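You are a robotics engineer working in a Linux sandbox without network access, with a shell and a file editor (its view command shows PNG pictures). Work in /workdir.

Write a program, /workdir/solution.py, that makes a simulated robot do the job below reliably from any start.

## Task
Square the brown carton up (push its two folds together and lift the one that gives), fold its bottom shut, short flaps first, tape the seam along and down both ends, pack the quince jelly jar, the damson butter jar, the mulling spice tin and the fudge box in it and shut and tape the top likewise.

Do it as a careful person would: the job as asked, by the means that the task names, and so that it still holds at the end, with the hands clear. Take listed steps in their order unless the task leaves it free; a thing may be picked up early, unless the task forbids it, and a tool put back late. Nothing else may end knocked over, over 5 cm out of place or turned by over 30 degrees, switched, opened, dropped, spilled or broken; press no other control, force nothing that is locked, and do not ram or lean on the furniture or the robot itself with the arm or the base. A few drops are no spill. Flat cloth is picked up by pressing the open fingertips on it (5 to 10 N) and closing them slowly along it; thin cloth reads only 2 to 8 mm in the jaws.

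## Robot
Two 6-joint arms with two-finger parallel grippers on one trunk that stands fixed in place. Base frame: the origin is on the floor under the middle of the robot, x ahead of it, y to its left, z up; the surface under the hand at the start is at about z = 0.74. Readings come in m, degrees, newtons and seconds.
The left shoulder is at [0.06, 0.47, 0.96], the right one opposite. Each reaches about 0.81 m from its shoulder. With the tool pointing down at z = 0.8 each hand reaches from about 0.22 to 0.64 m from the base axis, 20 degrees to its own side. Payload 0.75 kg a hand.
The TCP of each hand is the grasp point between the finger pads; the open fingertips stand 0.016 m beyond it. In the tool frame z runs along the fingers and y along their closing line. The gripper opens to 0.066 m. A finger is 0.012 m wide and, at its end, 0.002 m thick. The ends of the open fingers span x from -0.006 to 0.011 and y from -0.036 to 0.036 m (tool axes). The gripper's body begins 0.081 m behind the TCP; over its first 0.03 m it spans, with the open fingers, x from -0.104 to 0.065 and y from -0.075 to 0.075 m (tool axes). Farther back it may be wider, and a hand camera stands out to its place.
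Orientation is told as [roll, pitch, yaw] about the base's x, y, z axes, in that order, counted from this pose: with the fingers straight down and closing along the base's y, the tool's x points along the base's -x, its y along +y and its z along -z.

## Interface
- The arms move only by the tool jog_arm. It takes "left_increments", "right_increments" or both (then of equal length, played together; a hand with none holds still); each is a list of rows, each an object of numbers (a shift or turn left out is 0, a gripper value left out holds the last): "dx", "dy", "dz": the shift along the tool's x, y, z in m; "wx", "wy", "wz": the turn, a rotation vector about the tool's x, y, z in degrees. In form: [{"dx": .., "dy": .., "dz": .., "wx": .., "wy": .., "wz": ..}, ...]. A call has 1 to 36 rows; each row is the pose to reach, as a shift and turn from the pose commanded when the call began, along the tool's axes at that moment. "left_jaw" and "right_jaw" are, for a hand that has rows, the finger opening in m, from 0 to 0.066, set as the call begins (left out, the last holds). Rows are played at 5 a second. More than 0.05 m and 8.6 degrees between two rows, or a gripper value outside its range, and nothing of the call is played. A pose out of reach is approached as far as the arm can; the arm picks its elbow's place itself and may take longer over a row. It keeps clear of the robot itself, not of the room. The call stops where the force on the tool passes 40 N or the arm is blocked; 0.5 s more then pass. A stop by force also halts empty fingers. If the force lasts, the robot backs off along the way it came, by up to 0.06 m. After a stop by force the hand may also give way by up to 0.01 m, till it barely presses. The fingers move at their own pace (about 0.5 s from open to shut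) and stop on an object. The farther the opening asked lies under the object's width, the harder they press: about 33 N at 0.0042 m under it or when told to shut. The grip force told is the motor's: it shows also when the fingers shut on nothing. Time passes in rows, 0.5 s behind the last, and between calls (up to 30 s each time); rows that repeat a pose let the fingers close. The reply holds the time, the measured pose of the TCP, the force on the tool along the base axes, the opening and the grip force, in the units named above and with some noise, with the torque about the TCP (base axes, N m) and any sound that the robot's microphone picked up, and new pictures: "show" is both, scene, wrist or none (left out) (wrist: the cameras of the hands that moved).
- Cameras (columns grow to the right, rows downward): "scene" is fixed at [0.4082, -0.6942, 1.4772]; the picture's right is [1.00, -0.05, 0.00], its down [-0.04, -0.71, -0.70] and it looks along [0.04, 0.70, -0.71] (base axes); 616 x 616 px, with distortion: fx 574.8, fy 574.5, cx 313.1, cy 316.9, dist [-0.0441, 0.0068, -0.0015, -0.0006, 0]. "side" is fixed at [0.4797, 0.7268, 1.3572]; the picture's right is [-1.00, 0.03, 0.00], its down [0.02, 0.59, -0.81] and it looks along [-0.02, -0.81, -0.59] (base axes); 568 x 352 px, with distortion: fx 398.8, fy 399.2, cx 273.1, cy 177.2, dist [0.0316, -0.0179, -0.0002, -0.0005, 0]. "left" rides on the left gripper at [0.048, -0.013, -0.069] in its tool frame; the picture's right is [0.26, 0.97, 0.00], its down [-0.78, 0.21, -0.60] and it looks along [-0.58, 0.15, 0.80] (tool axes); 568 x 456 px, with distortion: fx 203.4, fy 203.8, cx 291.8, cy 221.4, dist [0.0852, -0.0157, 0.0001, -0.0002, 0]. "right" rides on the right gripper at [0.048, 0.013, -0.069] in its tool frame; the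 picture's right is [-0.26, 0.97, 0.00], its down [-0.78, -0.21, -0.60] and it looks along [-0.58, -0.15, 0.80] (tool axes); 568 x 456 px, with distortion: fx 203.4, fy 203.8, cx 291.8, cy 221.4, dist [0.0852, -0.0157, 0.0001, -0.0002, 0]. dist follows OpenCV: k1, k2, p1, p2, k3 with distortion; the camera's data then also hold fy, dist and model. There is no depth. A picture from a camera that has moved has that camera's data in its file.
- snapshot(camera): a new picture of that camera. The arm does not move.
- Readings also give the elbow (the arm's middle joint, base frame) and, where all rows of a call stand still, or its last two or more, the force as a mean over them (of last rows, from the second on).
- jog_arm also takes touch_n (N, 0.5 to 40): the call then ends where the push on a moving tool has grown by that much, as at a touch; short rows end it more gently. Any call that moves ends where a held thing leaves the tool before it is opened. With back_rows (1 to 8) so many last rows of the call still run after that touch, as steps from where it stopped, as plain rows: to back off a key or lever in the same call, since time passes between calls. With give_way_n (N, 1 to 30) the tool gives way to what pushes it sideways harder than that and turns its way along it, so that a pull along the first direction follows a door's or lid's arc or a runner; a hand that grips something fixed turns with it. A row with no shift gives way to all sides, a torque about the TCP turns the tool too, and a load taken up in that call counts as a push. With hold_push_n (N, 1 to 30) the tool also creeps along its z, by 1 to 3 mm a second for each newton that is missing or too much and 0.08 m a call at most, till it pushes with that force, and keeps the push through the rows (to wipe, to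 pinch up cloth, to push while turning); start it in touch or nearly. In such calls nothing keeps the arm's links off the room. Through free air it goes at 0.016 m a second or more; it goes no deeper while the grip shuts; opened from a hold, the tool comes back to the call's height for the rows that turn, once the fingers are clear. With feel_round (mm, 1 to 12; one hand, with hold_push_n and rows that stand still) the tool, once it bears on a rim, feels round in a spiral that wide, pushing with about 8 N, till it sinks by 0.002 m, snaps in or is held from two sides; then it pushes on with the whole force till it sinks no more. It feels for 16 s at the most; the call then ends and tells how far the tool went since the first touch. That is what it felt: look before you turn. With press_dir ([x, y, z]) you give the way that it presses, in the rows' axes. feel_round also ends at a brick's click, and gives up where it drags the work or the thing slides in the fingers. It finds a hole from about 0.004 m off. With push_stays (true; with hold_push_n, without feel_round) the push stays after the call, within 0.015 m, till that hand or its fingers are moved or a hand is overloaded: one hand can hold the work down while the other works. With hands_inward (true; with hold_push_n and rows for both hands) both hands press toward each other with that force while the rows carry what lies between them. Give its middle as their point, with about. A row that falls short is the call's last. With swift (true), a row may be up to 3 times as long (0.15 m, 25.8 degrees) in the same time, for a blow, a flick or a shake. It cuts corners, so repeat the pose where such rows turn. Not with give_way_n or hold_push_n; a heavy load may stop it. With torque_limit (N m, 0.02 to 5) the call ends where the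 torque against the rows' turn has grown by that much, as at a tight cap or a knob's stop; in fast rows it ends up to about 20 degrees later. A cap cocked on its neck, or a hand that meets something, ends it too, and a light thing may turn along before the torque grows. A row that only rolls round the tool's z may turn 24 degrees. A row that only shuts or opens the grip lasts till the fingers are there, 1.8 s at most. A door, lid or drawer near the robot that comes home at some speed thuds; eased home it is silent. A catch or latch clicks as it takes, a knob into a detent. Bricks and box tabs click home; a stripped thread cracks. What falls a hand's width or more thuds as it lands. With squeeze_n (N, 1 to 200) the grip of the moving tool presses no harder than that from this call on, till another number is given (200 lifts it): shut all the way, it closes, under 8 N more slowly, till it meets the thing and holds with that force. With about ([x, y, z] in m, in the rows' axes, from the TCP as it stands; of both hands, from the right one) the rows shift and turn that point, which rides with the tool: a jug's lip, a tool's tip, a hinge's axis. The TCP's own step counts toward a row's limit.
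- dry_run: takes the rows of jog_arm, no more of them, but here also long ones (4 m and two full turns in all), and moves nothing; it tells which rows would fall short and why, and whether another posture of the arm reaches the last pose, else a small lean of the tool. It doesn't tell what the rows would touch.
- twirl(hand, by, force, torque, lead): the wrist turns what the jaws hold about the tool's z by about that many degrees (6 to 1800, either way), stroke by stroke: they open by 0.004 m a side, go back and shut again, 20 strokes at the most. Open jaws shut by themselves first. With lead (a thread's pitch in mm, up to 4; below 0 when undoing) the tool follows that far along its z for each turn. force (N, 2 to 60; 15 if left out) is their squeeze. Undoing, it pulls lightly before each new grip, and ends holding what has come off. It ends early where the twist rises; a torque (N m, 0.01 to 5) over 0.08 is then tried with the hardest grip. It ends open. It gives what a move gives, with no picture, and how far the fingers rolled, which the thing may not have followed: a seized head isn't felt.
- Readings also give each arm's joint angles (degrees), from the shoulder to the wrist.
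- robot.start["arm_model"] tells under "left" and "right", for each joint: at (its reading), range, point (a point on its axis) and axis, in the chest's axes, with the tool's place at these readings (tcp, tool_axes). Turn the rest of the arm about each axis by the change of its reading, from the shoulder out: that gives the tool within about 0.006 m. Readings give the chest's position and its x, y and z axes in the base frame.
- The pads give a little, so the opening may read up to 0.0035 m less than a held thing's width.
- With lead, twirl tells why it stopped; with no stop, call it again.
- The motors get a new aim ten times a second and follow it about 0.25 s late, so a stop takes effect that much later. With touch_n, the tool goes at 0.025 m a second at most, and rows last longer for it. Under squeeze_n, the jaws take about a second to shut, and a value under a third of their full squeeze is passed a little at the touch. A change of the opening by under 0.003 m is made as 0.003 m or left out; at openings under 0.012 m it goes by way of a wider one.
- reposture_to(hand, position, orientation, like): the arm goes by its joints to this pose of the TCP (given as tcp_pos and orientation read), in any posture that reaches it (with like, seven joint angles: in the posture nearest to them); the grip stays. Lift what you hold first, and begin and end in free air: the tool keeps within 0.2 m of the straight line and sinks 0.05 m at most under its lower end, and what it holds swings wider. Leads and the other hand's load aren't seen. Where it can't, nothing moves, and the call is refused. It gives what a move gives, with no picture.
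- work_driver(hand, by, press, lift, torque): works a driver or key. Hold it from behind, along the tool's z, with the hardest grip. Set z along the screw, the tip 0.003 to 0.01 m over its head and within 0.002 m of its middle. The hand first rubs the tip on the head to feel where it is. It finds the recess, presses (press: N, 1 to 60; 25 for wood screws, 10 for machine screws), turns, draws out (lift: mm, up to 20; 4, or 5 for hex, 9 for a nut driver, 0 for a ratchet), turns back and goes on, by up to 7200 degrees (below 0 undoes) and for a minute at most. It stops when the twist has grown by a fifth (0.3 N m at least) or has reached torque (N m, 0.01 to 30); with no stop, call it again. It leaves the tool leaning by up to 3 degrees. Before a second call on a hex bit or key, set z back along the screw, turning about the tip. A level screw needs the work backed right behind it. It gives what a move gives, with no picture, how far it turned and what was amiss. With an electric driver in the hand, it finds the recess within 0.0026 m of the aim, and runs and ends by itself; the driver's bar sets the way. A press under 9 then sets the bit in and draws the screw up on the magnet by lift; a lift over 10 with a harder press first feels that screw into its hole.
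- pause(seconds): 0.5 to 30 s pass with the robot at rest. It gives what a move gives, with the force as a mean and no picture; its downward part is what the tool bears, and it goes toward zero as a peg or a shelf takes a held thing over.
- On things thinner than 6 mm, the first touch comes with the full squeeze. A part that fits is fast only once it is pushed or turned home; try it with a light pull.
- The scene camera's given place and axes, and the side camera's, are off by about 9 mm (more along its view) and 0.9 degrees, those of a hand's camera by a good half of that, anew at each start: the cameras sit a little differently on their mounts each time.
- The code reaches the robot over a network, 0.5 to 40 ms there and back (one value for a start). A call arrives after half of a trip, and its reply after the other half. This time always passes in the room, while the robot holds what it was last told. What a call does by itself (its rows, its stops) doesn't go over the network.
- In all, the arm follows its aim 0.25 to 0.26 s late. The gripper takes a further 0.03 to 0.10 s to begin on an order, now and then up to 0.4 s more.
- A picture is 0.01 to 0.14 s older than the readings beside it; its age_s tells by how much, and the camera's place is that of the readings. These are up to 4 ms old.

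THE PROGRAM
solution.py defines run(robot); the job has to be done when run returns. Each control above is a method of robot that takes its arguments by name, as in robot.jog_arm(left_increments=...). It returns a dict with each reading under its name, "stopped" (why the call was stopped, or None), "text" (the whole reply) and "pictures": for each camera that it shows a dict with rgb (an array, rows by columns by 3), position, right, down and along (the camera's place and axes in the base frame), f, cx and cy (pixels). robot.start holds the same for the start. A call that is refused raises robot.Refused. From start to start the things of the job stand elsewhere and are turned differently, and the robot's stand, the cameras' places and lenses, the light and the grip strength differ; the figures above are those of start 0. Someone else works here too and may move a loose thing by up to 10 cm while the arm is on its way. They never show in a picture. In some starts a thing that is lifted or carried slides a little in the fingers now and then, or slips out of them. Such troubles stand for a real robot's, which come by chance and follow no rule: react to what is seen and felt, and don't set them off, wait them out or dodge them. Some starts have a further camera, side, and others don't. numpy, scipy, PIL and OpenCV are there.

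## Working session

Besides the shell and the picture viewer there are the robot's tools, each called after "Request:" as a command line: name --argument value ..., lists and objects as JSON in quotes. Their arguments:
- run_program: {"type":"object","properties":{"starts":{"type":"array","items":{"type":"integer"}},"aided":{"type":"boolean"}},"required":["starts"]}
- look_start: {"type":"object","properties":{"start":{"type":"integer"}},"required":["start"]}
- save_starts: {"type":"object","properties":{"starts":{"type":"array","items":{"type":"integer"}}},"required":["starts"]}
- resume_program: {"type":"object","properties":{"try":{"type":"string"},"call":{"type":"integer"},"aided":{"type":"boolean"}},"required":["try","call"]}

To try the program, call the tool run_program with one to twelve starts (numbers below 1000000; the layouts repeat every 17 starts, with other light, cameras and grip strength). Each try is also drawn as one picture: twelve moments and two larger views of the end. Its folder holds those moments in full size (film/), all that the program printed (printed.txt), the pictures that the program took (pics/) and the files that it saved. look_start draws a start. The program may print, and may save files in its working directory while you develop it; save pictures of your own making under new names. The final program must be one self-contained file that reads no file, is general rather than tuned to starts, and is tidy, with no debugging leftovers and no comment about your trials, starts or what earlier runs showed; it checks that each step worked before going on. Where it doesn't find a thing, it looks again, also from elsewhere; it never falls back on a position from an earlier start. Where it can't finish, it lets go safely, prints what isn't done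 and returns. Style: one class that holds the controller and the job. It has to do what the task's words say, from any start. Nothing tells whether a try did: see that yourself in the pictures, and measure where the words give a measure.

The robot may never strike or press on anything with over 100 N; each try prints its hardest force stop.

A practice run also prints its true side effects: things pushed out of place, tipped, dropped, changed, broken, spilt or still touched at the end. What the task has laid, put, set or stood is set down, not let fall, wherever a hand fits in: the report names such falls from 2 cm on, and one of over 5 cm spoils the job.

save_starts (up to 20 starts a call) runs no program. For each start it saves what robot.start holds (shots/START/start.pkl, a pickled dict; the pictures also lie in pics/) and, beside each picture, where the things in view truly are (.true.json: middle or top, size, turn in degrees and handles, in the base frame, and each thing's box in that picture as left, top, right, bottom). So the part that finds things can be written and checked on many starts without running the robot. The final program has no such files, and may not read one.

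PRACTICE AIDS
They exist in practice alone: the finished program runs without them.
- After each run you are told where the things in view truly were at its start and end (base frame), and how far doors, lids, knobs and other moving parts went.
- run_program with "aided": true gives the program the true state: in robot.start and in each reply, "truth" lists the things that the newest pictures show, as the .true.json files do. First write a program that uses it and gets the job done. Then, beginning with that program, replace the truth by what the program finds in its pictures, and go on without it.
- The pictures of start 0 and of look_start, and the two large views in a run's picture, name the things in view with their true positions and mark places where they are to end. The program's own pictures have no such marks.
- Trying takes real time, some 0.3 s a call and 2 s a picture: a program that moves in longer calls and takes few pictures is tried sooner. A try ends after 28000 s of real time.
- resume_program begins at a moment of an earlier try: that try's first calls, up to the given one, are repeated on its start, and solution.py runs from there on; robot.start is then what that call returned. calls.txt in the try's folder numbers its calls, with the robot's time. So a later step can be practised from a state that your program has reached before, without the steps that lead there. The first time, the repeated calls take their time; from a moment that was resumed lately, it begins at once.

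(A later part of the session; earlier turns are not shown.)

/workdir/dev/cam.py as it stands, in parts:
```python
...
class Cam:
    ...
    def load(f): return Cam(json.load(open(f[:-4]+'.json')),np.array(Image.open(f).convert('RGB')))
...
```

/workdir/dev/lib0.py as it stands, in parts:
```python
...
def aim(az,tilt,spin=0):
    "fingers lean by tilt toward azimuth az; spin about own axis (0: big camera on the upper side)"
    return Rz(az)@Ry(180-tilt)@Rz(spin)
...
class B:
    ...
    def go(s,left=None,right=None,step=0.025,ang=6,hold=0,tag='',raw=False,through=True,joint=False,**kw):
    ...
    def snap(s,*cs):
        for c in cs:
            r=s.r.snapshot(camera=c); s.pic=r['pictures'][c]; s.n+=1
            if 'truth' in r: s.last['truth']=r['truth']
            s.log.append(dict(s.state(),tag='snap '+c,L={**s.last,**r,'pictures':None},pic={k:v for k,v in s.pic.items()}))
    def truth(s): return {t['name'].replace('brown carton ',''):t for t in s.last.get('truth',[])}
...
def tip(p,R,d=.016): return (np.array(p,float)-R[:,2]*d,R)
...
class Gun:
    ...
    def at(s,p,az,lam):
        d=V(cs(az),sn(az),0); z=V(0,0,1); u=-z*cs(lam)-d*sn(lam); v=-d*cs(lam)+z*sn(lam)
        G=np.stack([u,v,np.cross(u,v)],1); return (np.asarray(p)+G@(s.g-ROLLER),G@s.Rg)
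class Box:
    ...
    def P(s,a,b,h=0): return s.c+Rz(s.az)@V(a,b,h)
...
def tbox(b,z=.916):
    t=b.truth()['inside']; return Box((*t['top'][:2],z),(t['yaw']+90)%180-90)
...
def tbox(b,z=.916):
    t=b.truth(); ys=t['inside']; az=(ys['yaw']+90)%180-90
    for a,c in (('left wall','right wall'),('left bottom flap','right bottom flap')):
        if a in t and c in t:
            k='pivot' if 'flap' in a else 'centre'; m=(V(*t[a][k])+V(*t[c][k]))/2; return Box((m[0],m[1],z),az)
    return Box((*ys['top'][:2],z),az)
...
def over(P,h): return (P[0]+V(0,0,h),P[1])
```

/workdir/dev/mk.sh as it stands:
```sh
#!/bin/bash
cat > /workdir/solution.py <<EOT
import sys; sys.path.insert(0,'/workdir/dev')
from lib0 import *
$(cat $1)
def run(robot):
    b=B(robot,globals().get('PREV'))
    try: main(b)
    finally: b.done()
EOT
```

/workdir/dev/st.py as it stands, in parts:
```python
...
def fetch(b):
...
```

View /workdir/start0/pics/000_scene.png

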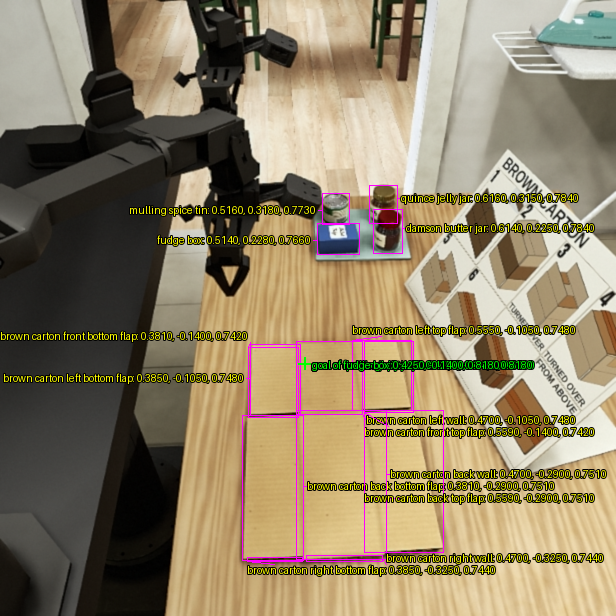

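```bash
cd /workdir; cat dev/sh.sh; cat dev/mont.py; cat dev/cam.py; ls runs/030_start1 runs/030_start1/pics; tail -40 runs/030_start1/out.txt; python3 -c "
import json
d=json.load(open('shots/1/pics/000_scene.true.json'))
for t in d['things']: print(t)
print({k:v for k,v in d.items() if k!='things'})"
```

```text
#!/bin/bash
# compact view of the newest run's log
d=${D:-$(ls -td /workdir/runs/* | head -1)}
sed -e 's/ [bflr][bt]=-\?0\b//g; s/ er=\[[^]]*\]//; s/ W=[0-9]*//; s/ yaw -90.0 tilt 0//; s/ bw=[0-9]*//; s/  */ /g; s/\[ /[/g' $d/out.txt | { [ -z "$Q" ] && sed 's/ q=\[[^]]*\]//' || cat; } | { [ -z "$G" ] && sed 's/ G\[.*//' || cat; } | grep -v '^ > stop' | awk '/^\[|^===|^RES|^felt/{printf "\n%s",$0;next}{printf " |%s",$0}' | cut -c1-${C:-260}
import sys,glob,os
from PIL import Image, ImageDraw
def mont(fs,out='/tmp/m.png',n=None,w=None):
    n=n or (1 if len(fs)==1 else 2 if len(fs)<=4 else 3 if len(fs)<=9 else 4)
    w=w or min(1500//n,900)
    ims=[Image.open(f).convert('RGB') for f in fs]
    ims=[im.resize((w,int(im.height*w/im.width)),Image.LANCZOS) for im in ims]
    rows=[ims[i:i+n] for i in range(0,len(ims),n)]
    M=Image.new('RGB',(w*n,sum(max(i.height for i in r) for r in rows))); y=0;k=0
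    for r in rows:
        for j,im in enumerate(r):
            d=ImageDraw.Draw(im); d.rectangle((0,0,150,12),fill=0); d.text((2,0),os.path.basename(fs[k]),fill=(255,255,0)); k+=1
            M.paste(im,(j*w,y))
        y+=max(i.height for i in r)
    M.save(out)
if __name__=='__main__':
    a=sys.argv[1:]; n=w=None
    if a and a[0].startswith('n='): n=int(a.pop(0)[2:])
    if a and a[0].startswith('w='): w=int(a.pop(0)[2:])
    if not a or not a[0].endswith('.png'):
        d=sorted(glob.glob('/workdir/runs/*'),key=os.path.getmtime)[-1]
        fs=[f for f in sorted(glob.glob(d+'/pics/*.png')) if not os.path.basename(f).startswith('000')]
        if a: fs=[f for f in fs if any(x in os.path.basename(f) for x in a)]
    else: fs=a
    print(len(fs)); fs and mont(fs,n=n,w=w)
import numpy as np, json, cv2
from PIL import Image, ImageDraw
class Cam:
    def __init__(s,d,rgb=None):
        s.p=np.array(d['position'],float); M=np.array([d['right'],d['down'],d['along']],float)
        u,_,vt=np.linalg.svd(M); s.M=u@vt
        s.K=np.array([[d['f'],0,d['cx']],[0,d.get('fy',d['f']),d['cy']],[0,0,1.]]); s.D=np.array(d.get('dist',[0]*5),float)
        s.rgb=d.get('rgb') if rgb is None else rgb
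    @staticmethod
    def load(f): return Cam(json.load(open(f[:-4]+'.json')),np.array(Image.open(f).convert('RGB')))
    def px(s,P):
        P=np.asarray(P,float); q=(P-s.p)@s.M.T; z=np.where(q[...,2]>1e-3,q[...,2],np.nan); x=q[...,0]/z; y=q[...,1]/z
        r=x*x+y*y; r=np.where(r<4.5,r,np.nan); k1,k2,p1,p2,k3=s.D; g=1+k1*r+k2*r*r+k3*r**3
        return np.stack([s.K[0,0]*(x*g+2*p1*x*y+p2*(r+2*x*x))+s.K[0,2],s.K[1,1]*(y*g+p1*(r+2*y*y)+2*p2*x*y)+s.K[1,2]],-1)
    def ray(s,uv):
        n=cv2.undistortPointsIter(np.asarray(uv,float).reshape(-1,1,2),s.K,s.D,None,None,(3,30,1e-7)).reshape(-1,2)
        return np.c_[n,np.ones(len(n))]@s.M
    def on(s,uv,z):
        d=s.ray(uv); return s.p+d*((z-s.p[2])/d[:,2])[:,None]
    def plan(s,o,a,b,na,nb,res):
        "picture of the plane o+i*a+j*b; columns along a, rows along b"
        I,J=np.meshgrid(np.arange(na),np.arange(nb)); P=np.asarray(o)+I[...,None]*res*np.asarray(a)+J[...,None]*res*np.asarray(b)
        m=np.nan_to_num(s.px(P),nan=-9).astype(np.float32); return cv2.remap(s.rgb,m[...,0],m[...,1],cv2.INTER_CUBIC)
runs/030_start1:
calls.txt
film
film.png
log.pkl
out.txt
pics
printed.txt
solution.py

runs/030_start1/pics:
053_scene.json
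053_scene.png
061_left.json
061_left.png
068_scene.json
068_scene.png
077_scene.json
077_scene.png
082_scene.json
082_scene.png
083_left.json
083_left.png
[48] jaw 0.0 t=86.8 W=161  C[0.334, -0.226, 0.866] yaw -33.0 tilt 90 bb=-0 bt=1 bw=88 fb=-2 ft=2 lb=102 lt=-0 lw=92 rb=97 rw=92 
   l p=[ 0.329 -0.047  0.97 ] e=[-3 -3 -1] er=[-0.2  0.5 -0.6] F=[-4  8  2] w=0.0024 g=33 q=[  76   28  102 -117   47  136]
   > stops so far: 1, the hardest at 40 N
[49] long 20 t=88.3 W=169  C[0.334, -0.226, 0.866] yaw -33.0 tilt 90 bb=16 bt=1 bw=88 fb=-2 ft=2 lb=102 lt=-0 lw=92 rb=97 rw=92 
   l p=[ 0.319 -0.063  0.968] e=[-3 -2  5] er=[-2.1  1.  -0.2] F=[-3 11  5] w=0.0029 g=33 q=[  78   31   97 -111   52  114]
   > stops so far: 1, the hardest at 40 N
[50] long 50 t=90.1 W=178  C[0.334, -0.225, 0.867] yaw -32.0 tilt 90 bb=44 bt=1 bw=88 fb=-2 ft=2 lb=102 lt=-0 lw=92 rb=97 rw=92 
   l p=[ 0.304 -0.084  0.952] e=[-5 -4  5] er=[-2.3  1.1 -0.6] F=[-1  9  6] w=0.0031 g=33 q=[  82   38   89 -107   59   82]
   > stops so far: 1, the hardest at 40 N
[51] long 72 t=91.8 W=188  C[0.334, -0.224, 0.867] yaw -32.0 tilt 90 bb=64 bt=1 bw=88 fb=-3 ft=1 lb=103 lt=-0 lw=92 rb=97 rw=92 
   l p=[ 0.298 -0.093  0.934] e=[-5 -4  5] er=[-2.2  0.9 -0.9] F=[-3 13  6] w=0.0038 g=33 q=[  83   44   85 -108   64   63]
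   > stops so far: 1, the hardest at 40 N
[53] right out t=93.3 W=195  C[0.335, -0.219, 0.867] yaw -32.0 tilt 88 bb=68 bt=1 bw=89 fb=-1 ft=-1 lb=89 lt=-0 lw=91 rb=88 rw=91 
   r p=[ 0.356 -0.187  1.03 ] e=[ 0 -1 -2] er=[-0.3 -0.1  0.3] F=[-2  0 -7] w=0.066 g=0 q=[ 44  10  83   0  87 -14]
   > stops so far: 1, the hardest at 40 N
[54] round t=95.3 W=203  C[0.335, -0.219, 0.867] yaw -32.0 tilt 88 bb=69 bt=1 bw=89 fb=-1 ft=-1 lb=89 lt=-0 lw=91 rb=88 rw=91 
   r p=[ 0.296 -0.243  0.978] e=[1 0 2] er=[-0.4 -0.3  0.4] F=[1 0 6] w=0.03 g=0 q=[ 38 -20 132  14  41 -27]
   > stops so far: 1, the hardest at 40 N
[55] long 30 t=97.0 W=211  C[0.352, -0.21, 0.867] yaw -30.0 tilt 89 bb=70 bt=1 bw=89 fb=12 ft=-1 lb=89 lt=-0 lw=91 rb=88 rw=91 
   r p=[ 0.324 -0.201  0.975] e=[-2 -4 -3] er=[-1.   0.   0.5] F=[-11 -14   0] w=0.03 g=0 q=[ 42 -10 123  11  40 -23]
   > stops so far: 1, the hardest at 40 N
[56] long 102 t=99.1 W=221  C[0.361, -0.203, 0.866] yaw -28.0 tilt 90 bb=71 bt=4 bw=89 fb=79 ft=-5 lb=89 lt=-0 lw=91 rb=89 rw=91 
   r p=[ 0.353 -0.161  0.944] e=[ 5  1 26] er=[ 2.  -2.7  0.5] F=[ -8 -14  35] w=0.0295 g=0 q=[ 43   0 120  14  28 -25]
   > stops so far: 1, the hardest at 40 N
[57] let go t=101.2 W=229  C[0.362, -0.202, 0.866] yaw -28.0 tilt 90 bb=63 bt=5 bw=89 fb=79 ft=-6 lb=89 lt=-0 lw=91 rb=89 rw=91 
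   l p=[ 0.32  -0.074  0.932] e=[ 14  11 -13] er=[2.4 0.3 2.3] F=[  5  -7 -10] w=0.0118 g=1 q=[  81   42   88 -106   62   69]
   > stops so far: 1, the hardest at 40 N
[58] off t=102.3 W=234  C[0.362, -0.201, 0.866] yaw -27.0 tilt 90 bb=39 bt=4 bw=89 fb=90 ft=-5 lb=90 lt=-0 lw=91 rb=90 rw=91 
   l p=[ 0.252 -0.043  0.948] e=[ 1 -1 -4] er=[0.2 0.1 0.1] F=[  2 -15  -7] w=0.0115 g=0 q=[  88   33  101 -104   66   85]
   > stops so far: 1, the hardest at 40 N
[60] over t=105.7 W=248  C[0.426, -0.205, 0.866] yaw -28.0 tilt 90 bb=39 bt=4 bw=88 fb=90 ft=-7 lb=90 lt=-0 lw=92 rb=90 rw=92 
   l p=[ 0.329 -0.076  0.997] e=[-2  1  0] er=[-0.2  0.2 -0. ] F=[-6 18 -1] w=0.0658 g=0 q=[ 74  30  72 -47  50  70]
   r p=[ 0.418 -0.162  0.937] e=[-1  9 19] er=[ 1.9 -1.5  0.3] F=[-10  -2  17] w=0.0307 g=2 q=[ 36   9 109  20  33 -36]
   > stops so far: 1, the hardest at 40 N
[61] hold t=107.6 W=256  C[0.426, -0.205, 0.866] yaw -28.0 tilt 90 bb=39 bt=4 bw=88 fb=90 ft=-7 lb=90 lt=-0 lw=92 rb=90 rw=92 
   l p=[ 0.32  -0.097  0.91 ] e=[0 1 1] er=[-0.1  0.2  0.3] F=[-5 18  2] w=0.0658 g=0 q=[ 76  39  73 -55  45  82]
   > stops so far: 1, the hardest at 40 N
[62] away t=110.5 W=266  C[0.424, -0.215, 0.866] yaw -27.0 tilt 90 bb=39 bt=0 bw=88 fb=52 ft=0 lb=88 lt=-0 lw=92 rb=89 rw=92 
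   r p=[ 0.336 -0.334  1.05 ] e=[0 1 0] er=[0.  0.  0.3] F=[11  4  4] w=0.03 g=0 q=[ 13 -24 121  23  63 -51]
   > stops so far: 1, the hardest at 40 N
{'name': 'brown carton', 'centre': [0.42, -0.14, 0.742], 'size': [0.22, 0.101, 0.004], 'yaw': -90.0, 'tilt': 0, 'foot_top_z': [0.74, 0.743]}
{'name': 'quince jelly jar', 'centre': [0.458, 0.311, 0.784], 'size': [0.054, 0.054, 0.072], 'yaw': -84.0, 'tilt': 0, 'foot_top_z': [0.748, 0.82], 'box': [228, 223, 250, 260]}
{'name': 'brown carton inside', 'top': [0.375, -0.14, 0.818], 'size': [0.208, 0.138], 'yaw': -90.0}
{'name': 'damson butter jar', 'centre': [0.459, 0.221, 0.784], 'size': [0.054, 0.054, 0.072], 'yaw': -84.0, 'tilt': 0, 'foot_top_z': [0.748, 0.82], 'box': [240, 240, 265, 278]}
{'name': 'mulling spice tin', 'centre': [0.358, 0.31, 0.773], 'size': [0.052, 0.052, 0.05], 'yaw': -98.0, 'tilt': 0, 'foot_top_z': [0.748, 0.798], 'box': [185, 239, 211, 267]}
{'name': 'fudge box', 'centre': [0.359, 0.22, 0.766], 'size': [0.052, 0.078, 0.036], 'yaw': -87.0, 'tilt': 0, 'foot_top_z': [0.748, 0.784], 'box': [187, 260, 230, 293]}
{'name': 'brown carton left bottom flap', 'centre': [0.335, -0.105, 0.748], 'handles': [[0.305, -0.129, 0.749]], 'moves': 'turns', 'axis': [0.0, -1.0, 0.03], 'pivot': [0.373, -0.105, 0.748], 'now': 0.0, 'shut_open': [90.0, 0.0], 'box': [213, 349, 282, 412]}
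{'name': 'brown carton front bottom flap', 'centre': [0.331, -0.14, 0.742], 'handles': [[0.301, -0.104, 0.742]], 'moves': 'turns', 'axis': [0.0, 1.0, 0.0], 'pivot': [0.369, -0.14, 0.742], 'now': 0.0, 'shut_open': [90.0, 0.0], 'box': [212, 361, 279, 448]}
{'name': 'preserves board', 'centre': [0.409, 0.265, 0.744], 'size': [0.17, 0.19, 0.008], 'yaw': -90.0, 'tilt': 0, 'foot_top_z': [0.74, 0.748], 'box': [176, 250, 278, 299]}
{'name': 'brown carton left wall', 'centre': [0.42, -0.105, 0.748], 'moves': 'turns', 'axis': [-1.0, 0.0, 0.0], 'pivot': [0.42, -0.18, 0.749], 'now': 2.0, 'shut_open': [90.0, 0.0], 'box': [253, 336, 334, 399]}
{'name': 'brown carton back bottom flap', 'centre': [0.331, -0.29, 0.751], 'handles': [[0.301, -0.326, 0.751]], 'moves': 'turns', 'axis': [0.0, -1.0, 0.0], 'pivot': [0.369, -0.29, 0.751], 'now': 0.0, 'shut_open': [90.0, 0.0], 'box': [237, 400, 339, 523]}
{'name': 'brown carton right bottom flap', 'centre': [0.335, -0.325, 0.744], 'handles': [[0.305, -0.301, 0.744]], 'moves': 'turns', 'axis': [0.0, 1.0, -0.03], 'pivot': [0.373, -0.325, 0.744], 'now': -0.0, 'shut_open': [90.0, 0.0], 'box': [289, 504, 338, 525]}
{'name': 'brown carton back wall', 'centre': [0.42, -0.29, 0.751], 'moves': 'turns', 'axis': [-1.0, 0.0, 0.0], 'pivot': [0.42, -0.4, 0.749], 'now': 178.0, 'shut_open': [90.0, 0.0], 'box': [280, 382, 405, 506]}
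{'name': 'brown carton left top flap', 'centre': [0.505, -0.105, 0.748], 'handles': [[0.535, -0.105, 0.748]], 'moves': 'turns', 'axis': [0.0, 1.0, -0.03], 'pivot': [0.467, -0.105, 0.748], 'now': 0.0, 'shut_open': [90.0, 0.0], 'box': [300, 327, 373, 382]}
{'name': 'brown carton front top flap', 'centre': [0.509, -0.14, 0.742], 'handles': [[0.539, -0.14, 0.742]], 'moves': 'turns', 'axis': [0.0, -1.0, 0.0], 'pivot': [0.471, -0.14, 0.742], 'now': 0.0, 'shut_open': [90.0, 0.0], 'box': [337, 329, 373, 383]}
{'name': 'brown carton right wall', 'centre': [0.42, -0.325, 0.744], 'moves': 'turns', 'axis': [-1.0, 0.0, 0.0], 'pivot': [0.42, -0.25, 0.743], 'now': 2.0, 'shut_open': [90.0, 0.0], 'box': [341, 482, 402, 506]}
{'time_s': 0.0}
```

```bash
cd /workdir; ls runs/016_start4/pics; python3 dev/mont.py n=3 runs/016_start4/pics/*_left.png; cp /tmp/m.png /tmp/m1.png; python3 dev/mont.py n=2 runs/030_start1/pics/053_scene.png runs/030_start1/pics/061_left.png runs/030_start1/pics/068_scene.png runs/030_start1/pics/077_scene.png; sed -n 50,62p runs/030_start1/calls.txt
```

```text
000_left.json
000_left.png
000_right.json
000_right.png
000_scene.json
000_scene.png
000_side.json
000_side.png
002_right.json
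002_right.png
004_left.json
004_left.png
004_right.json
004_right.png
007_right.json
007_right.png
008_right.json
008_right.png
008_scene.json
008_scene.png
009_left.json
009_left.png
011_left.json
011_left.png
015_left.json
015_left.png
018_left.json
018_left.png
020_left.json
020_left.png
022_left.json
022_left.png
025_left.json
025_left.png
027_left.json
027_left.png
030_left.json
030_left.png
032_left.json
032_left.png
035_left.json
035_left.png
036_scene.json
036_scene.png
13
4
50 90.1 s jog_arm
51 91.8 s jog_arm
52 91.8 s snapshot
53 93.3 s jog_arm
54 95.3 s jog_arm
55 97.0 s jog_arm
56 99.1 s jog_arm
57 101.2 s jog_arm
58 102.3 s jog_arm
59 102.3 s snapshot
60 105.7 s jog_arm
61 107.6 s jog_arm
62 110.5 s jog_arm
```

View /tmp/m1.png

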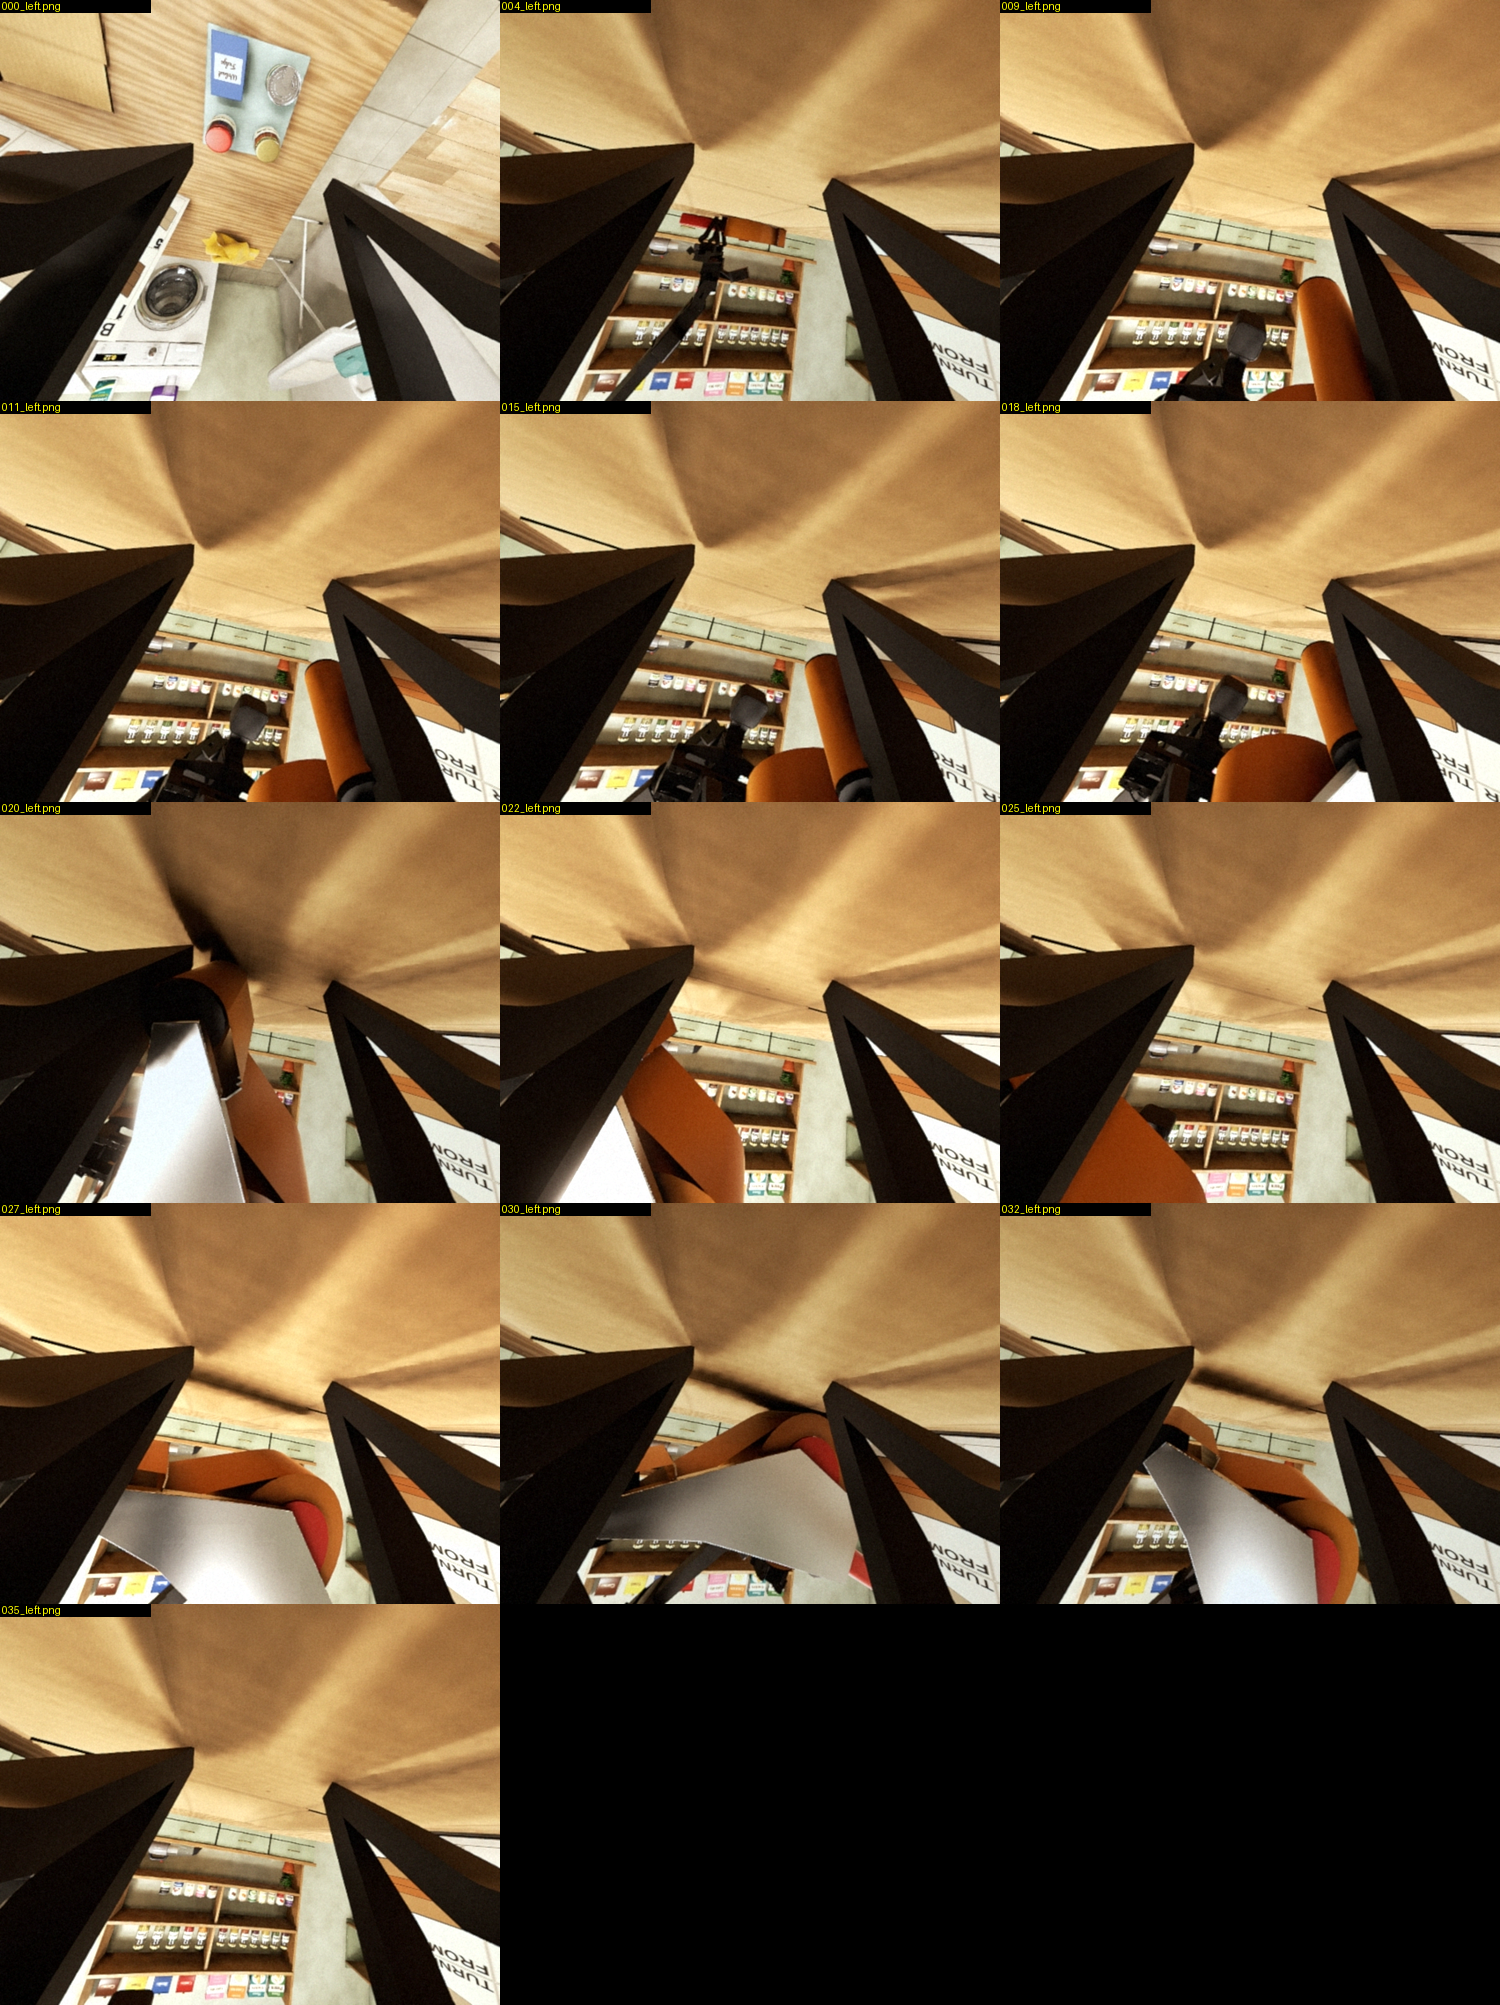

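View /tmp/m.png

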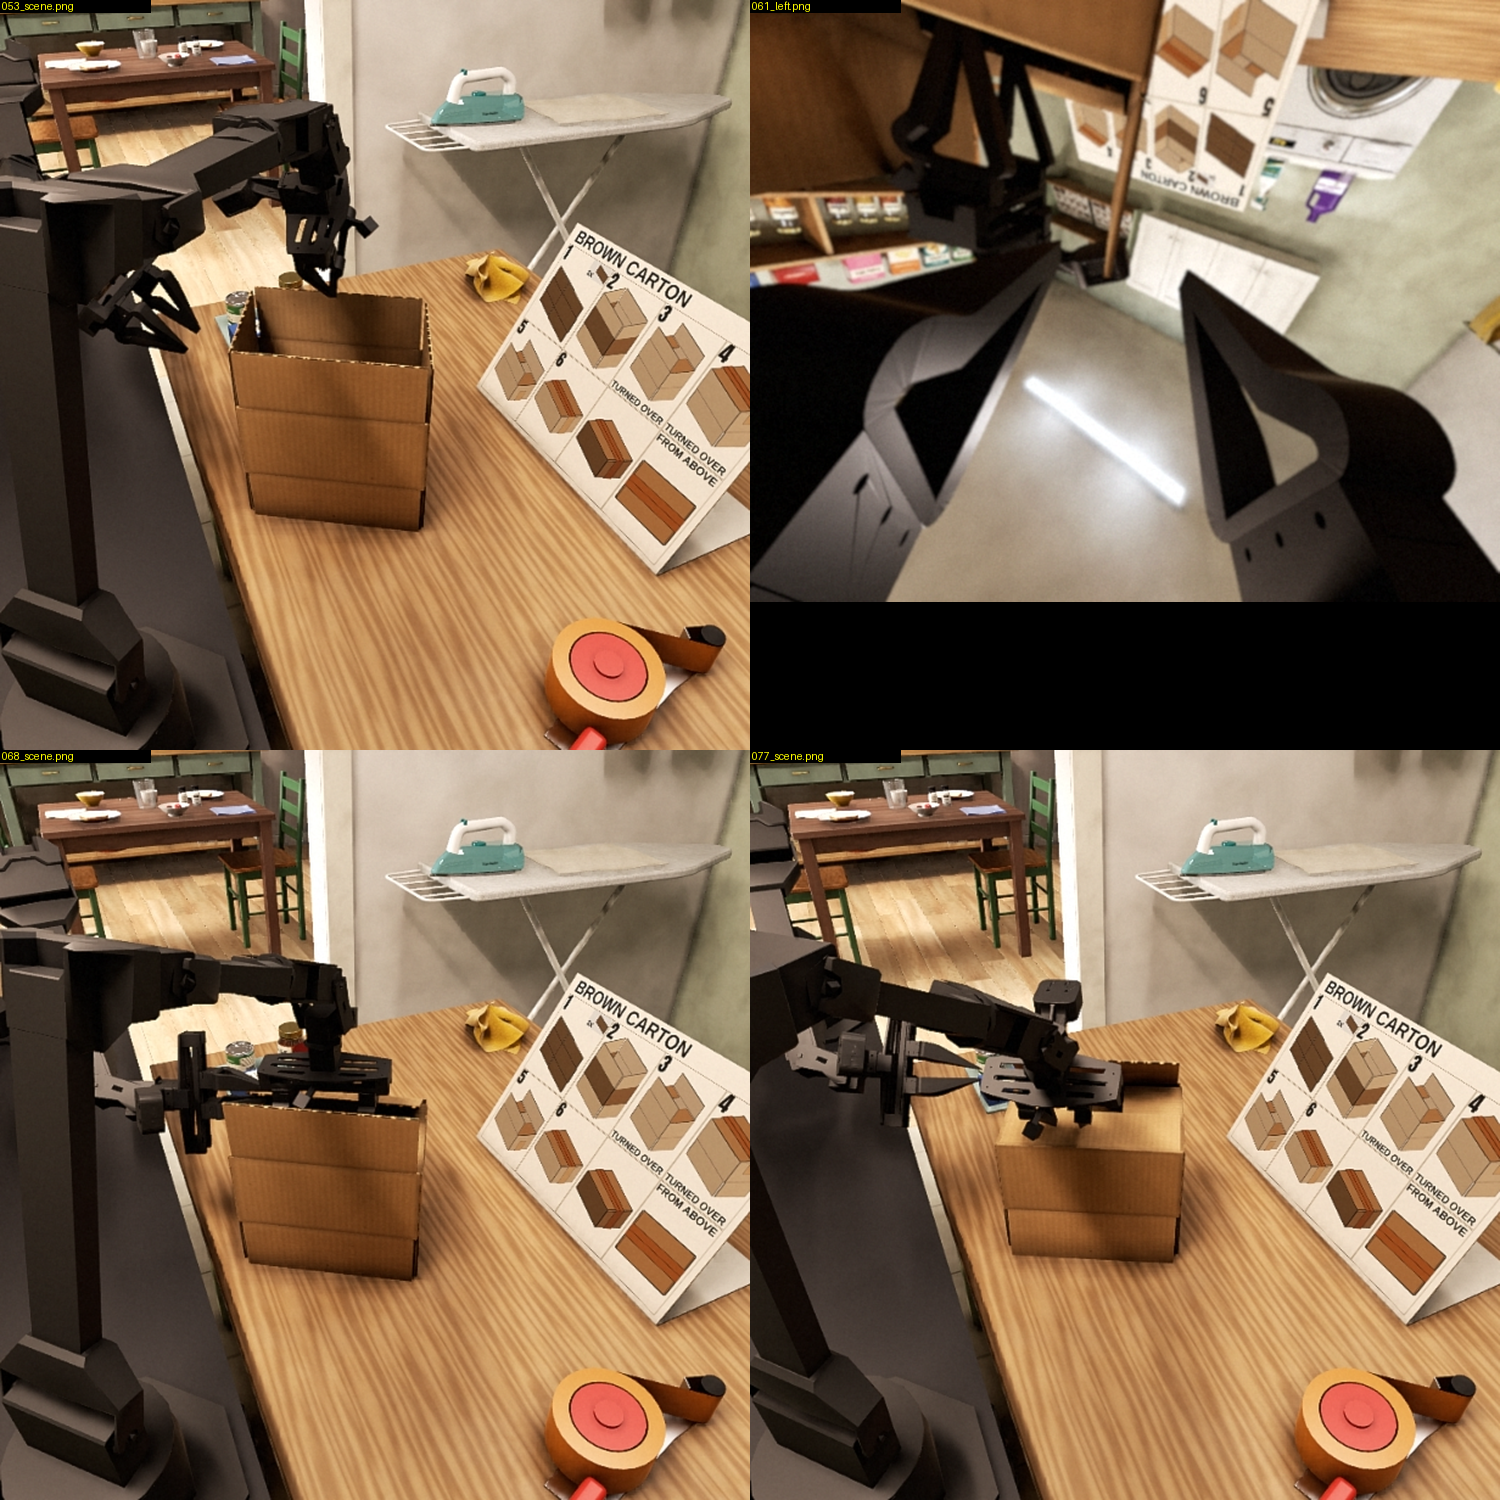

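```bash
cd /workdir; cat > dev/e24.py <<'EOT'
PREV=('030_start1',58,58)
exec(open('/workdir/dev/st.py').read())
def main(b):
    fake='Fake' in str(b.r)
    b.snap('scene'); X=tbox(b); A=X.az; R=aim(A,50); RR=aim(A+90,30)
    b.go(left=[tip(X.P(-.14,.03,.09),R),tip(X.P(-.085,.025,.07),R)],joint=True,left_jaw=.066,tag='over')
    b.go(left=[tip(X.P(-.08,.015,.03),R),tip(X.P(-.08,-.002,-.018),R)],step=.015,tag='hold')
    b.go(right=[over(b.at['right'],.07),tip(X.P(.04,-.2,.12),RR)],tag='away'); b.snap('scene','left')
    t=b.truth(); X=tbox(b)
    if not fake and min(t.get(k+' bottom flap',{'now':90})['now'] for k in ('front','back'))<70: return
    g=fetch(b)
    if fake: X=Box((.395,-.135,.916),-27)
    G=lambda a,h,l,bb=0: g.at(X.P(a,bb,h),X.az+180,l)
    b.go(right=[G(.15,0,0,-.1),G(.16,-.0,0)],joint=True,tag='carry'); b.snap('scene','left')
    b.go(right=[G(.16,-.05,0),G(.135,-.05,0)],step=.015,tag='near')
    for a in (.122,.112): b.go(right=G(a,-.05,0),step=.01,tag=f'press {a}')
    b.snap('scene')
    b.go(right=G(.112,-.005,0),step=.008,tag='up'); b.snap('scene')
    b.go(right=[G(.108,.006,5),G(.09,.006,15)],step=.008,tag='edge'); b.snap('scene','left')
    b.go(right=G(.02,.004,20),step=.01,tag='along'); b.snap('scene','left')
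EOT
bash dev/mk.sh dev/e24.py; python3 dev/fake.py; tail -12 /tmp/fk/out.txt | cut -c1-200
```

```text
ok, sim s 43
[79] press 0.112 t=138.2 W=0  C[0.362, -0.201, 0.866] yaw -27.0 tilt 90 bb=39 bt=4 bw=89 fb=90 ft=-5 lb=90 lt=-0 lw=91 rb=90 rw=91 
   r p=[ 0.524 -0.197  1.077] e=[-3 -1 20] er=[ 0.7 -2.1 -0.1] F=[-2 -4 22] w=0.0298 g=0 q=[ 22  15  76  28  60 -49]
   > 
[81] up t=139.9 W=0  C[0.362, -0.201, 0.866] yaw -27.0 tilt 90 bb=39 bt=4 bw=89 fb=90 ft=-5 lb=90 lt=-0 lw=91 rb=90 rw=91 
   r p=[ 0.526 -0.196  1.116] e=[-2  0 13] er=[ 0.4 -1.4  0. ] F=[-2 -4 22] w=0.0298 g=0 q=[ 22  16  66  26  68 -45]
   > 
[83] edge t=142.7 W=0  C[0.362, -0.201, 0.866] yaw -27.0 tilt 90 bb=39 bt=4 bw=89 fb=90 ft=-5 lb=90 lt=-0 lw=91 rb=90 rw=91 
   r p=[ 0.458 -0.165  1.132] e=[-4 -2 17] er=[ 1.1 -1.7 -0.1] F=[-2 -4 22] w=0.0298 g=0 q=[ 35   2  84   8  52 -36]
   > 
[86] along t=145.0 W=0  C[0.362, -0.201, 0.866] yaw -27.0 tilt 90 bb=39 bt=4 bw=89 fb=90 ft=-5 lb=90 lt=-0 lw=91 rb=90 rw=91 
   r p=[ 0.382 -0.126  1.126] e=[-3 -3 14] er=[ 1.4 -1.3  0. ] F=[-2 -4 22] w=0.0298 g=0 q=[ 50  -5  94 -10  48 -16]
   > 
```

Request:
resume_program --try "030_start1" --call 58 --aided true

```text
start 1: the program ran to its end; ended at 146 s after 30 calls; force stops 0; side effects: gift carton back bottom is still touched; gift carton front bottom is still touched; gift gun is still touched; picture: runs/032_start1/film.png
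truly, at the start (base frame, m): brown carton middle [0.42, -0.14, 0.742], turned -90.0 degrees; quince jelly jar middle [0.458, 0.311, 0.784], turned -84.0 degrees; brown carton inside top [0.375, -0.14, 0.818], turned -90.0 degrees; damson butter jar middle [0.459, 0.221, 0.784], turned -84.0 degrees; mulling spice tin middle [0.358, 0.31, 0.773], turned -98.0 degrees; fudge box middle [0.359, 0.22, 0.766], turned -87.0 degrees; brown carton left bottom flap middle [0.335, -0.105, 0.748], turned to 0.0 degrees (shut 90.0, open 0.0); brown carton front bottom flap middle [0.331, -0.14, 0.742], turned to 0.0 degrees (shut 90.0, open 0.0); preserves board middle [0.409, 0.265, 0.744], turned -90.0 degrees; brown carton left wall middle [0.42, -0.105, 0.748], turned to 2.0 degrees (shut 90.0, open 0.0); brown carton back bottom flap middle [0.331, -0.29, 0.751], turned to 0.0 degrees (shut 90.0, open 0.0); brown carton right bottom flap middle [0.335, -0.325, 0.744], turned to -0.0 degrees (shut 90.0, open 0.0); brown carton back wall middle [0.42, -0.29, 0.751], turned to 178.0 degrees (shut 90.0, open 0.0); brown carton left top flap middle [0.505, -0.105, 0.748], turned to 0.0 degrees (shut 90.0, open 0.0); brown carton front top flap middle [0.509, -0.14, 0.742], turned to 0.0 degrees (shut 90.0, open 0.0); brown carton right wall middle [0.42, -0.325, 0.744], turned to 2.0 degrees (shut 90.0, open 0.0)
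truly, at the end (base frame, m): brown carton middle [0.295, -0.174, 0.866], turned -23.0 degrees; quince jelly jar middle [0.458, 0.311, 0.784], turned -84.0 degrees; brown carton inside top [0.326, -0.104, 0.911], turned -23.0 degrees; damson butter jar middle [0.459, 0.221, 0.784], turned -84.0 degrees; mulling spice tin middle [0.358, 0.31, 0.773], turned -98.0 degrees; fudge box middle [0.359, 0.22, 0.766], turned -87.0 degrees; brown carton back bottom flap middle [0.338, -0.067, 0.918], turned to 88.0 degrees (shut 90.0, open 0.0); brown carton front bottom flap middle [0.311, -0.139, 0.917], turned to 90.0 degrees (shut 90.0, open 0.0); brown carton left bottom flap middle [0.257, -0.073, 0.913], turned to 89.7 degrees (shut 90.0, open 0.0); brown carton right bottom flap middle [0.392, -0.133, 0.913], turned to 89.7 degrees (shut 90.0, open 0.0); red tape gun middle [0.421, -0.146, 1.059], turned -14.0 degrees; brown carton back wall middle [0.353, -0.032, 0.866], turned to 88.7 degrees (shut 90.0, open 0.0); brown carton left wall middle [0.221, -0.059, 0.866], turned to 91.3 degrees (shut 90.0, open 0.0); brown carton right wall middle [0.427, -0.147, 0.866], turned to 91.3 degrees (shut 90.0, open 0.0); brown carton back top flap middle [0.353, -0.032, 0.778], turned to -0.4 degrees (shut 90.0, open 0.0); brown carton front top flap middle [0.295, -0.175, 0.778], turned to -0.2 degrees (shut 90.0, open 0.0)
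truly, parts that move: brown carton left bottom flap turns from 90 (shut) to 0 (open) degrees: 0 at the start, -0.1 to 102.7 on the way, 89.7 at the end; brown carton front bottom flap turns from 90 (shut) to 0 (open) degrees: 0 at the start, -3.1 to 90.3 on the way, 90 at the end; brown carton left wall turns from 90 (shut) to 0 (open) degrees: 2 at the start, 2 to 109.6 on the way, 91.3 at the end; brown carton back bottom flap turns from 90 (shut) to 0 (open) degrees: 0 at the start, -0.2 to 88.7 on the way, 88 at the end; brown carton right bottom flap turns from 90 (shut) to 0 (open) degrees: -0 at the start, -0 to 98.8 on the way, 89.7 at the end; brown carton back wall turns from 90 (shut) to 0 (open) degrees: 178 at the start, 70.4 to 178 on the way, 88.7 at the end; brown carton left top flap turns from 90 (shut) to 0 (open) degrees: 0 at the start, -0.1 to 0 on the way, -0.1 at the end; brown carton front top flap turns from 90 (shut) to 0 (open) degrees: 0 at the start, -6.1 to 2.6 on the way, -0.2 at the end
```

```bash
cd /workdir; G=1 C=330 bash dev/sh.sh; python3 dev/mont.py n=3 scene
```

```text
[60] over t=105.7 C[0.362, -0.201, 0.866] yaw -27.0 tilt 90 bb=39 bt=4 fb=90 ft=-6 lb=90 lw=91 rb=90 rw=91  | l p=[0.318 -0.065 0.997] e=[-2 0 1] F=[-5 18 -2] w=0.0658 g=0
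[61] hold t=107.6 C[0.362, -0.201, 0.866] yaw -27.0 tilt 90 bb=87 bt=4 fb=90 ft=-6 lb=90 lw=91 rb=90 rw=91  | l p=[0.315 -0.096 0.935] e=[3 -4 26] F=[-2 14 13] w=0.0658 g=0
[62] away t=110.3 C[0.36, -0.206, 0.866] yaw -27.0 tilt 90 bb=87 fb=90 ft=-1 lb=90 lw=91 rb=90 rw=91  | r p=[0.336 -0.335 1.048] e=[0 0 -2] F=[0 1 -8] w=0.03 g=0
[65] to gun t=118.1 C[0.36, -0.206, 0.866] yaw -27.0 tilt 90 bb=87 fb=90 ft=-1 lb=90 lw=91 rb=90 G[0.472, -0.578, 0.769] yaw 21.0 tilt 0  | r p=[0.436 -0.595 0.895] e=[2 0 1] F=[-12 5 0] w=0.066 g=0
[66] to gun t=119.0 C[0.36, -0.206, 0.866] yaw -27.0 tilt 90 bb=87 fb=90 ft=-1 lb=90 lw=91 rb=90 G[0.472, -0.578, 0.769] yaw 21.0 tilt 0  | r p=[0.435 -0.611 0.885] e=[4 1 2] F=[-12 5 0] w=0.066 g=0
[68] t=121.4 C[0.36, -0.206, 0.866] yaw -27.0 tilt 90 bb=87 fb=90 ft=-1 lb=90 lw=91 rb=90 G[0.472, -0.578, 0.769] yaw 21.0 tilt 0  | r p=[0.436 -0.612 0.766] e=[4 -1 3] F=[4 0 5] w=0.066 g=0
[69] jaw 0.0 t=123.1 C[0.36, -0.206, 0.866] yaw -27.0 tilt 90 bb=87 fb=90 ft=-1 lb=90 lw=91 rb=90 G[0.472, -0.579, 0.769] yaw 22.0 tilt 0  | r p=[0.435 -0.612 0.764] e=[4 -1 1] F=[1 0 5] w=0.0218 g=33
[70] lift t=125.6 C[0.36, -0.206, 0.866] yaw -27.0 tilt 90 bb=88 fb=90 ft=-1 lb=90 lw=91 rb=90 G[0.47, -0.581, 0.985] yaw 20.0 tilt 32  | r p=[0.432 -0.613 1.006] e=[0 -1 -7] F=[0 1 -12] w=0.0218 g=33 |{'name': 'red tape gun', 'centre': [0.47, -0.581, 0.985], 'size': [0.307, 0.125, 0.058], 'yaw': 20.0, 'tilt': 33, 'foot_top_z': 
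[73] carry t=133.6 C[0.36, -0.206, 0.866] yaw -27.0 tilt 90 bb=88 fb=90 ft=-1 lb=90 lw=91 rb=90 G[0.516, -0.33, 1.03] yaw 144.0 tilt 90  | r p=[0.515 -0.319 1.089] e=[1 0 -10] F=[13 -1 -3] w=0.0218 g=33
[74] carry t=135.5 C[0.36, -0.206, 0.866] yaw -27.0 tilt 90 bb=88 fb=90 ft=-1 lb=90 lw=91 rb=90 G[0.579, -0.231, 1.044] yaw 48.0 tilt 94  | r p=[0.568 -0.22 1.1 ] e=[0 0 -7] F=[-18 -5 -9] w=0.0218 g=33
[77] near t=137.3 C[0.36, -0.206, 0.866] yaw -27.0 tilt 90 bb=88 fb=90 lb=90 lw=91 rb=90 rw=91 G[0.558, -0.219, 0.99] yaw 52.0 tilt 94  | r p=[0.547 -0.208 1.046] e=[1 0 -11] F=[19 4 -3] w=0.0218 g=33
[78] press 0.122 t=138.2 C[0.36, -0.206, 0.866] yaw -27.0 tilt 90 bb=88 fb=90 lb=90 lw=91 rb=90 rw=91 G[0.548, -0.214, 0.99] yaw 46.0 tilt 94  | r p=[0.537 -0.203 1.046] e=[3 -1 -11] F=[19 4 -3] w=0.0218 g=34
[79] press 0.112 t=139.2 C[0.36, -0.206, 0.866] yaw -27.0 tilt 90 bb=88 fb=90 lb=90 lw=91 rb=90 rw=91 G[0.543, -0.214, 0.991] yaw 28.0 tilt 94  | r p=[0.53 -0.203 1.047] e=[5 -5 -11] F=[22 3 -3] w=0.0218 g=33
[81] up t=140.9 C[0.36, -0.206, 0.866] yaw -27.0 tilt 90 bb=88 fb=90 ft=-1 lb=90 lw=91 rb=90 G[0.543, -0.214, 1.033] yaw 27.0 tilt 94  | r p=[0.53 -0.202 1.089] e=[5 -4 -14] F=[2 -2 -14] w=0.0218 g=33
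[83] edge t=143.7 C[0.355, -0.203, 0.871] yaw -27.0 tilt 90 bb=89 fb=90 ft=-1 lb=90 lw=91 rb=90 G[0.496, -0.189, 1.062] yaw -14.0 tilt 94  | r p=[0.469 -0.171 1.107] e=[9 -7 -8] F=[20 3 0] w=0.0221 g=33 | > heard: rip
[86] along t=146.0 C[0.295, -0.174, 0.866] yaw -23.0 tilt 90 bb=88 fb=90 lb=90 lw=91 rb=90 rw=91 G[0.421, -0.146, 1.059] yaw -14.0 tilt 94  | r p=[0.388 -0.128 1.1 ] e=[5 -3 -11] F=[16 9 -2] w=0.0228 g=33 | > heard: rip
8
```

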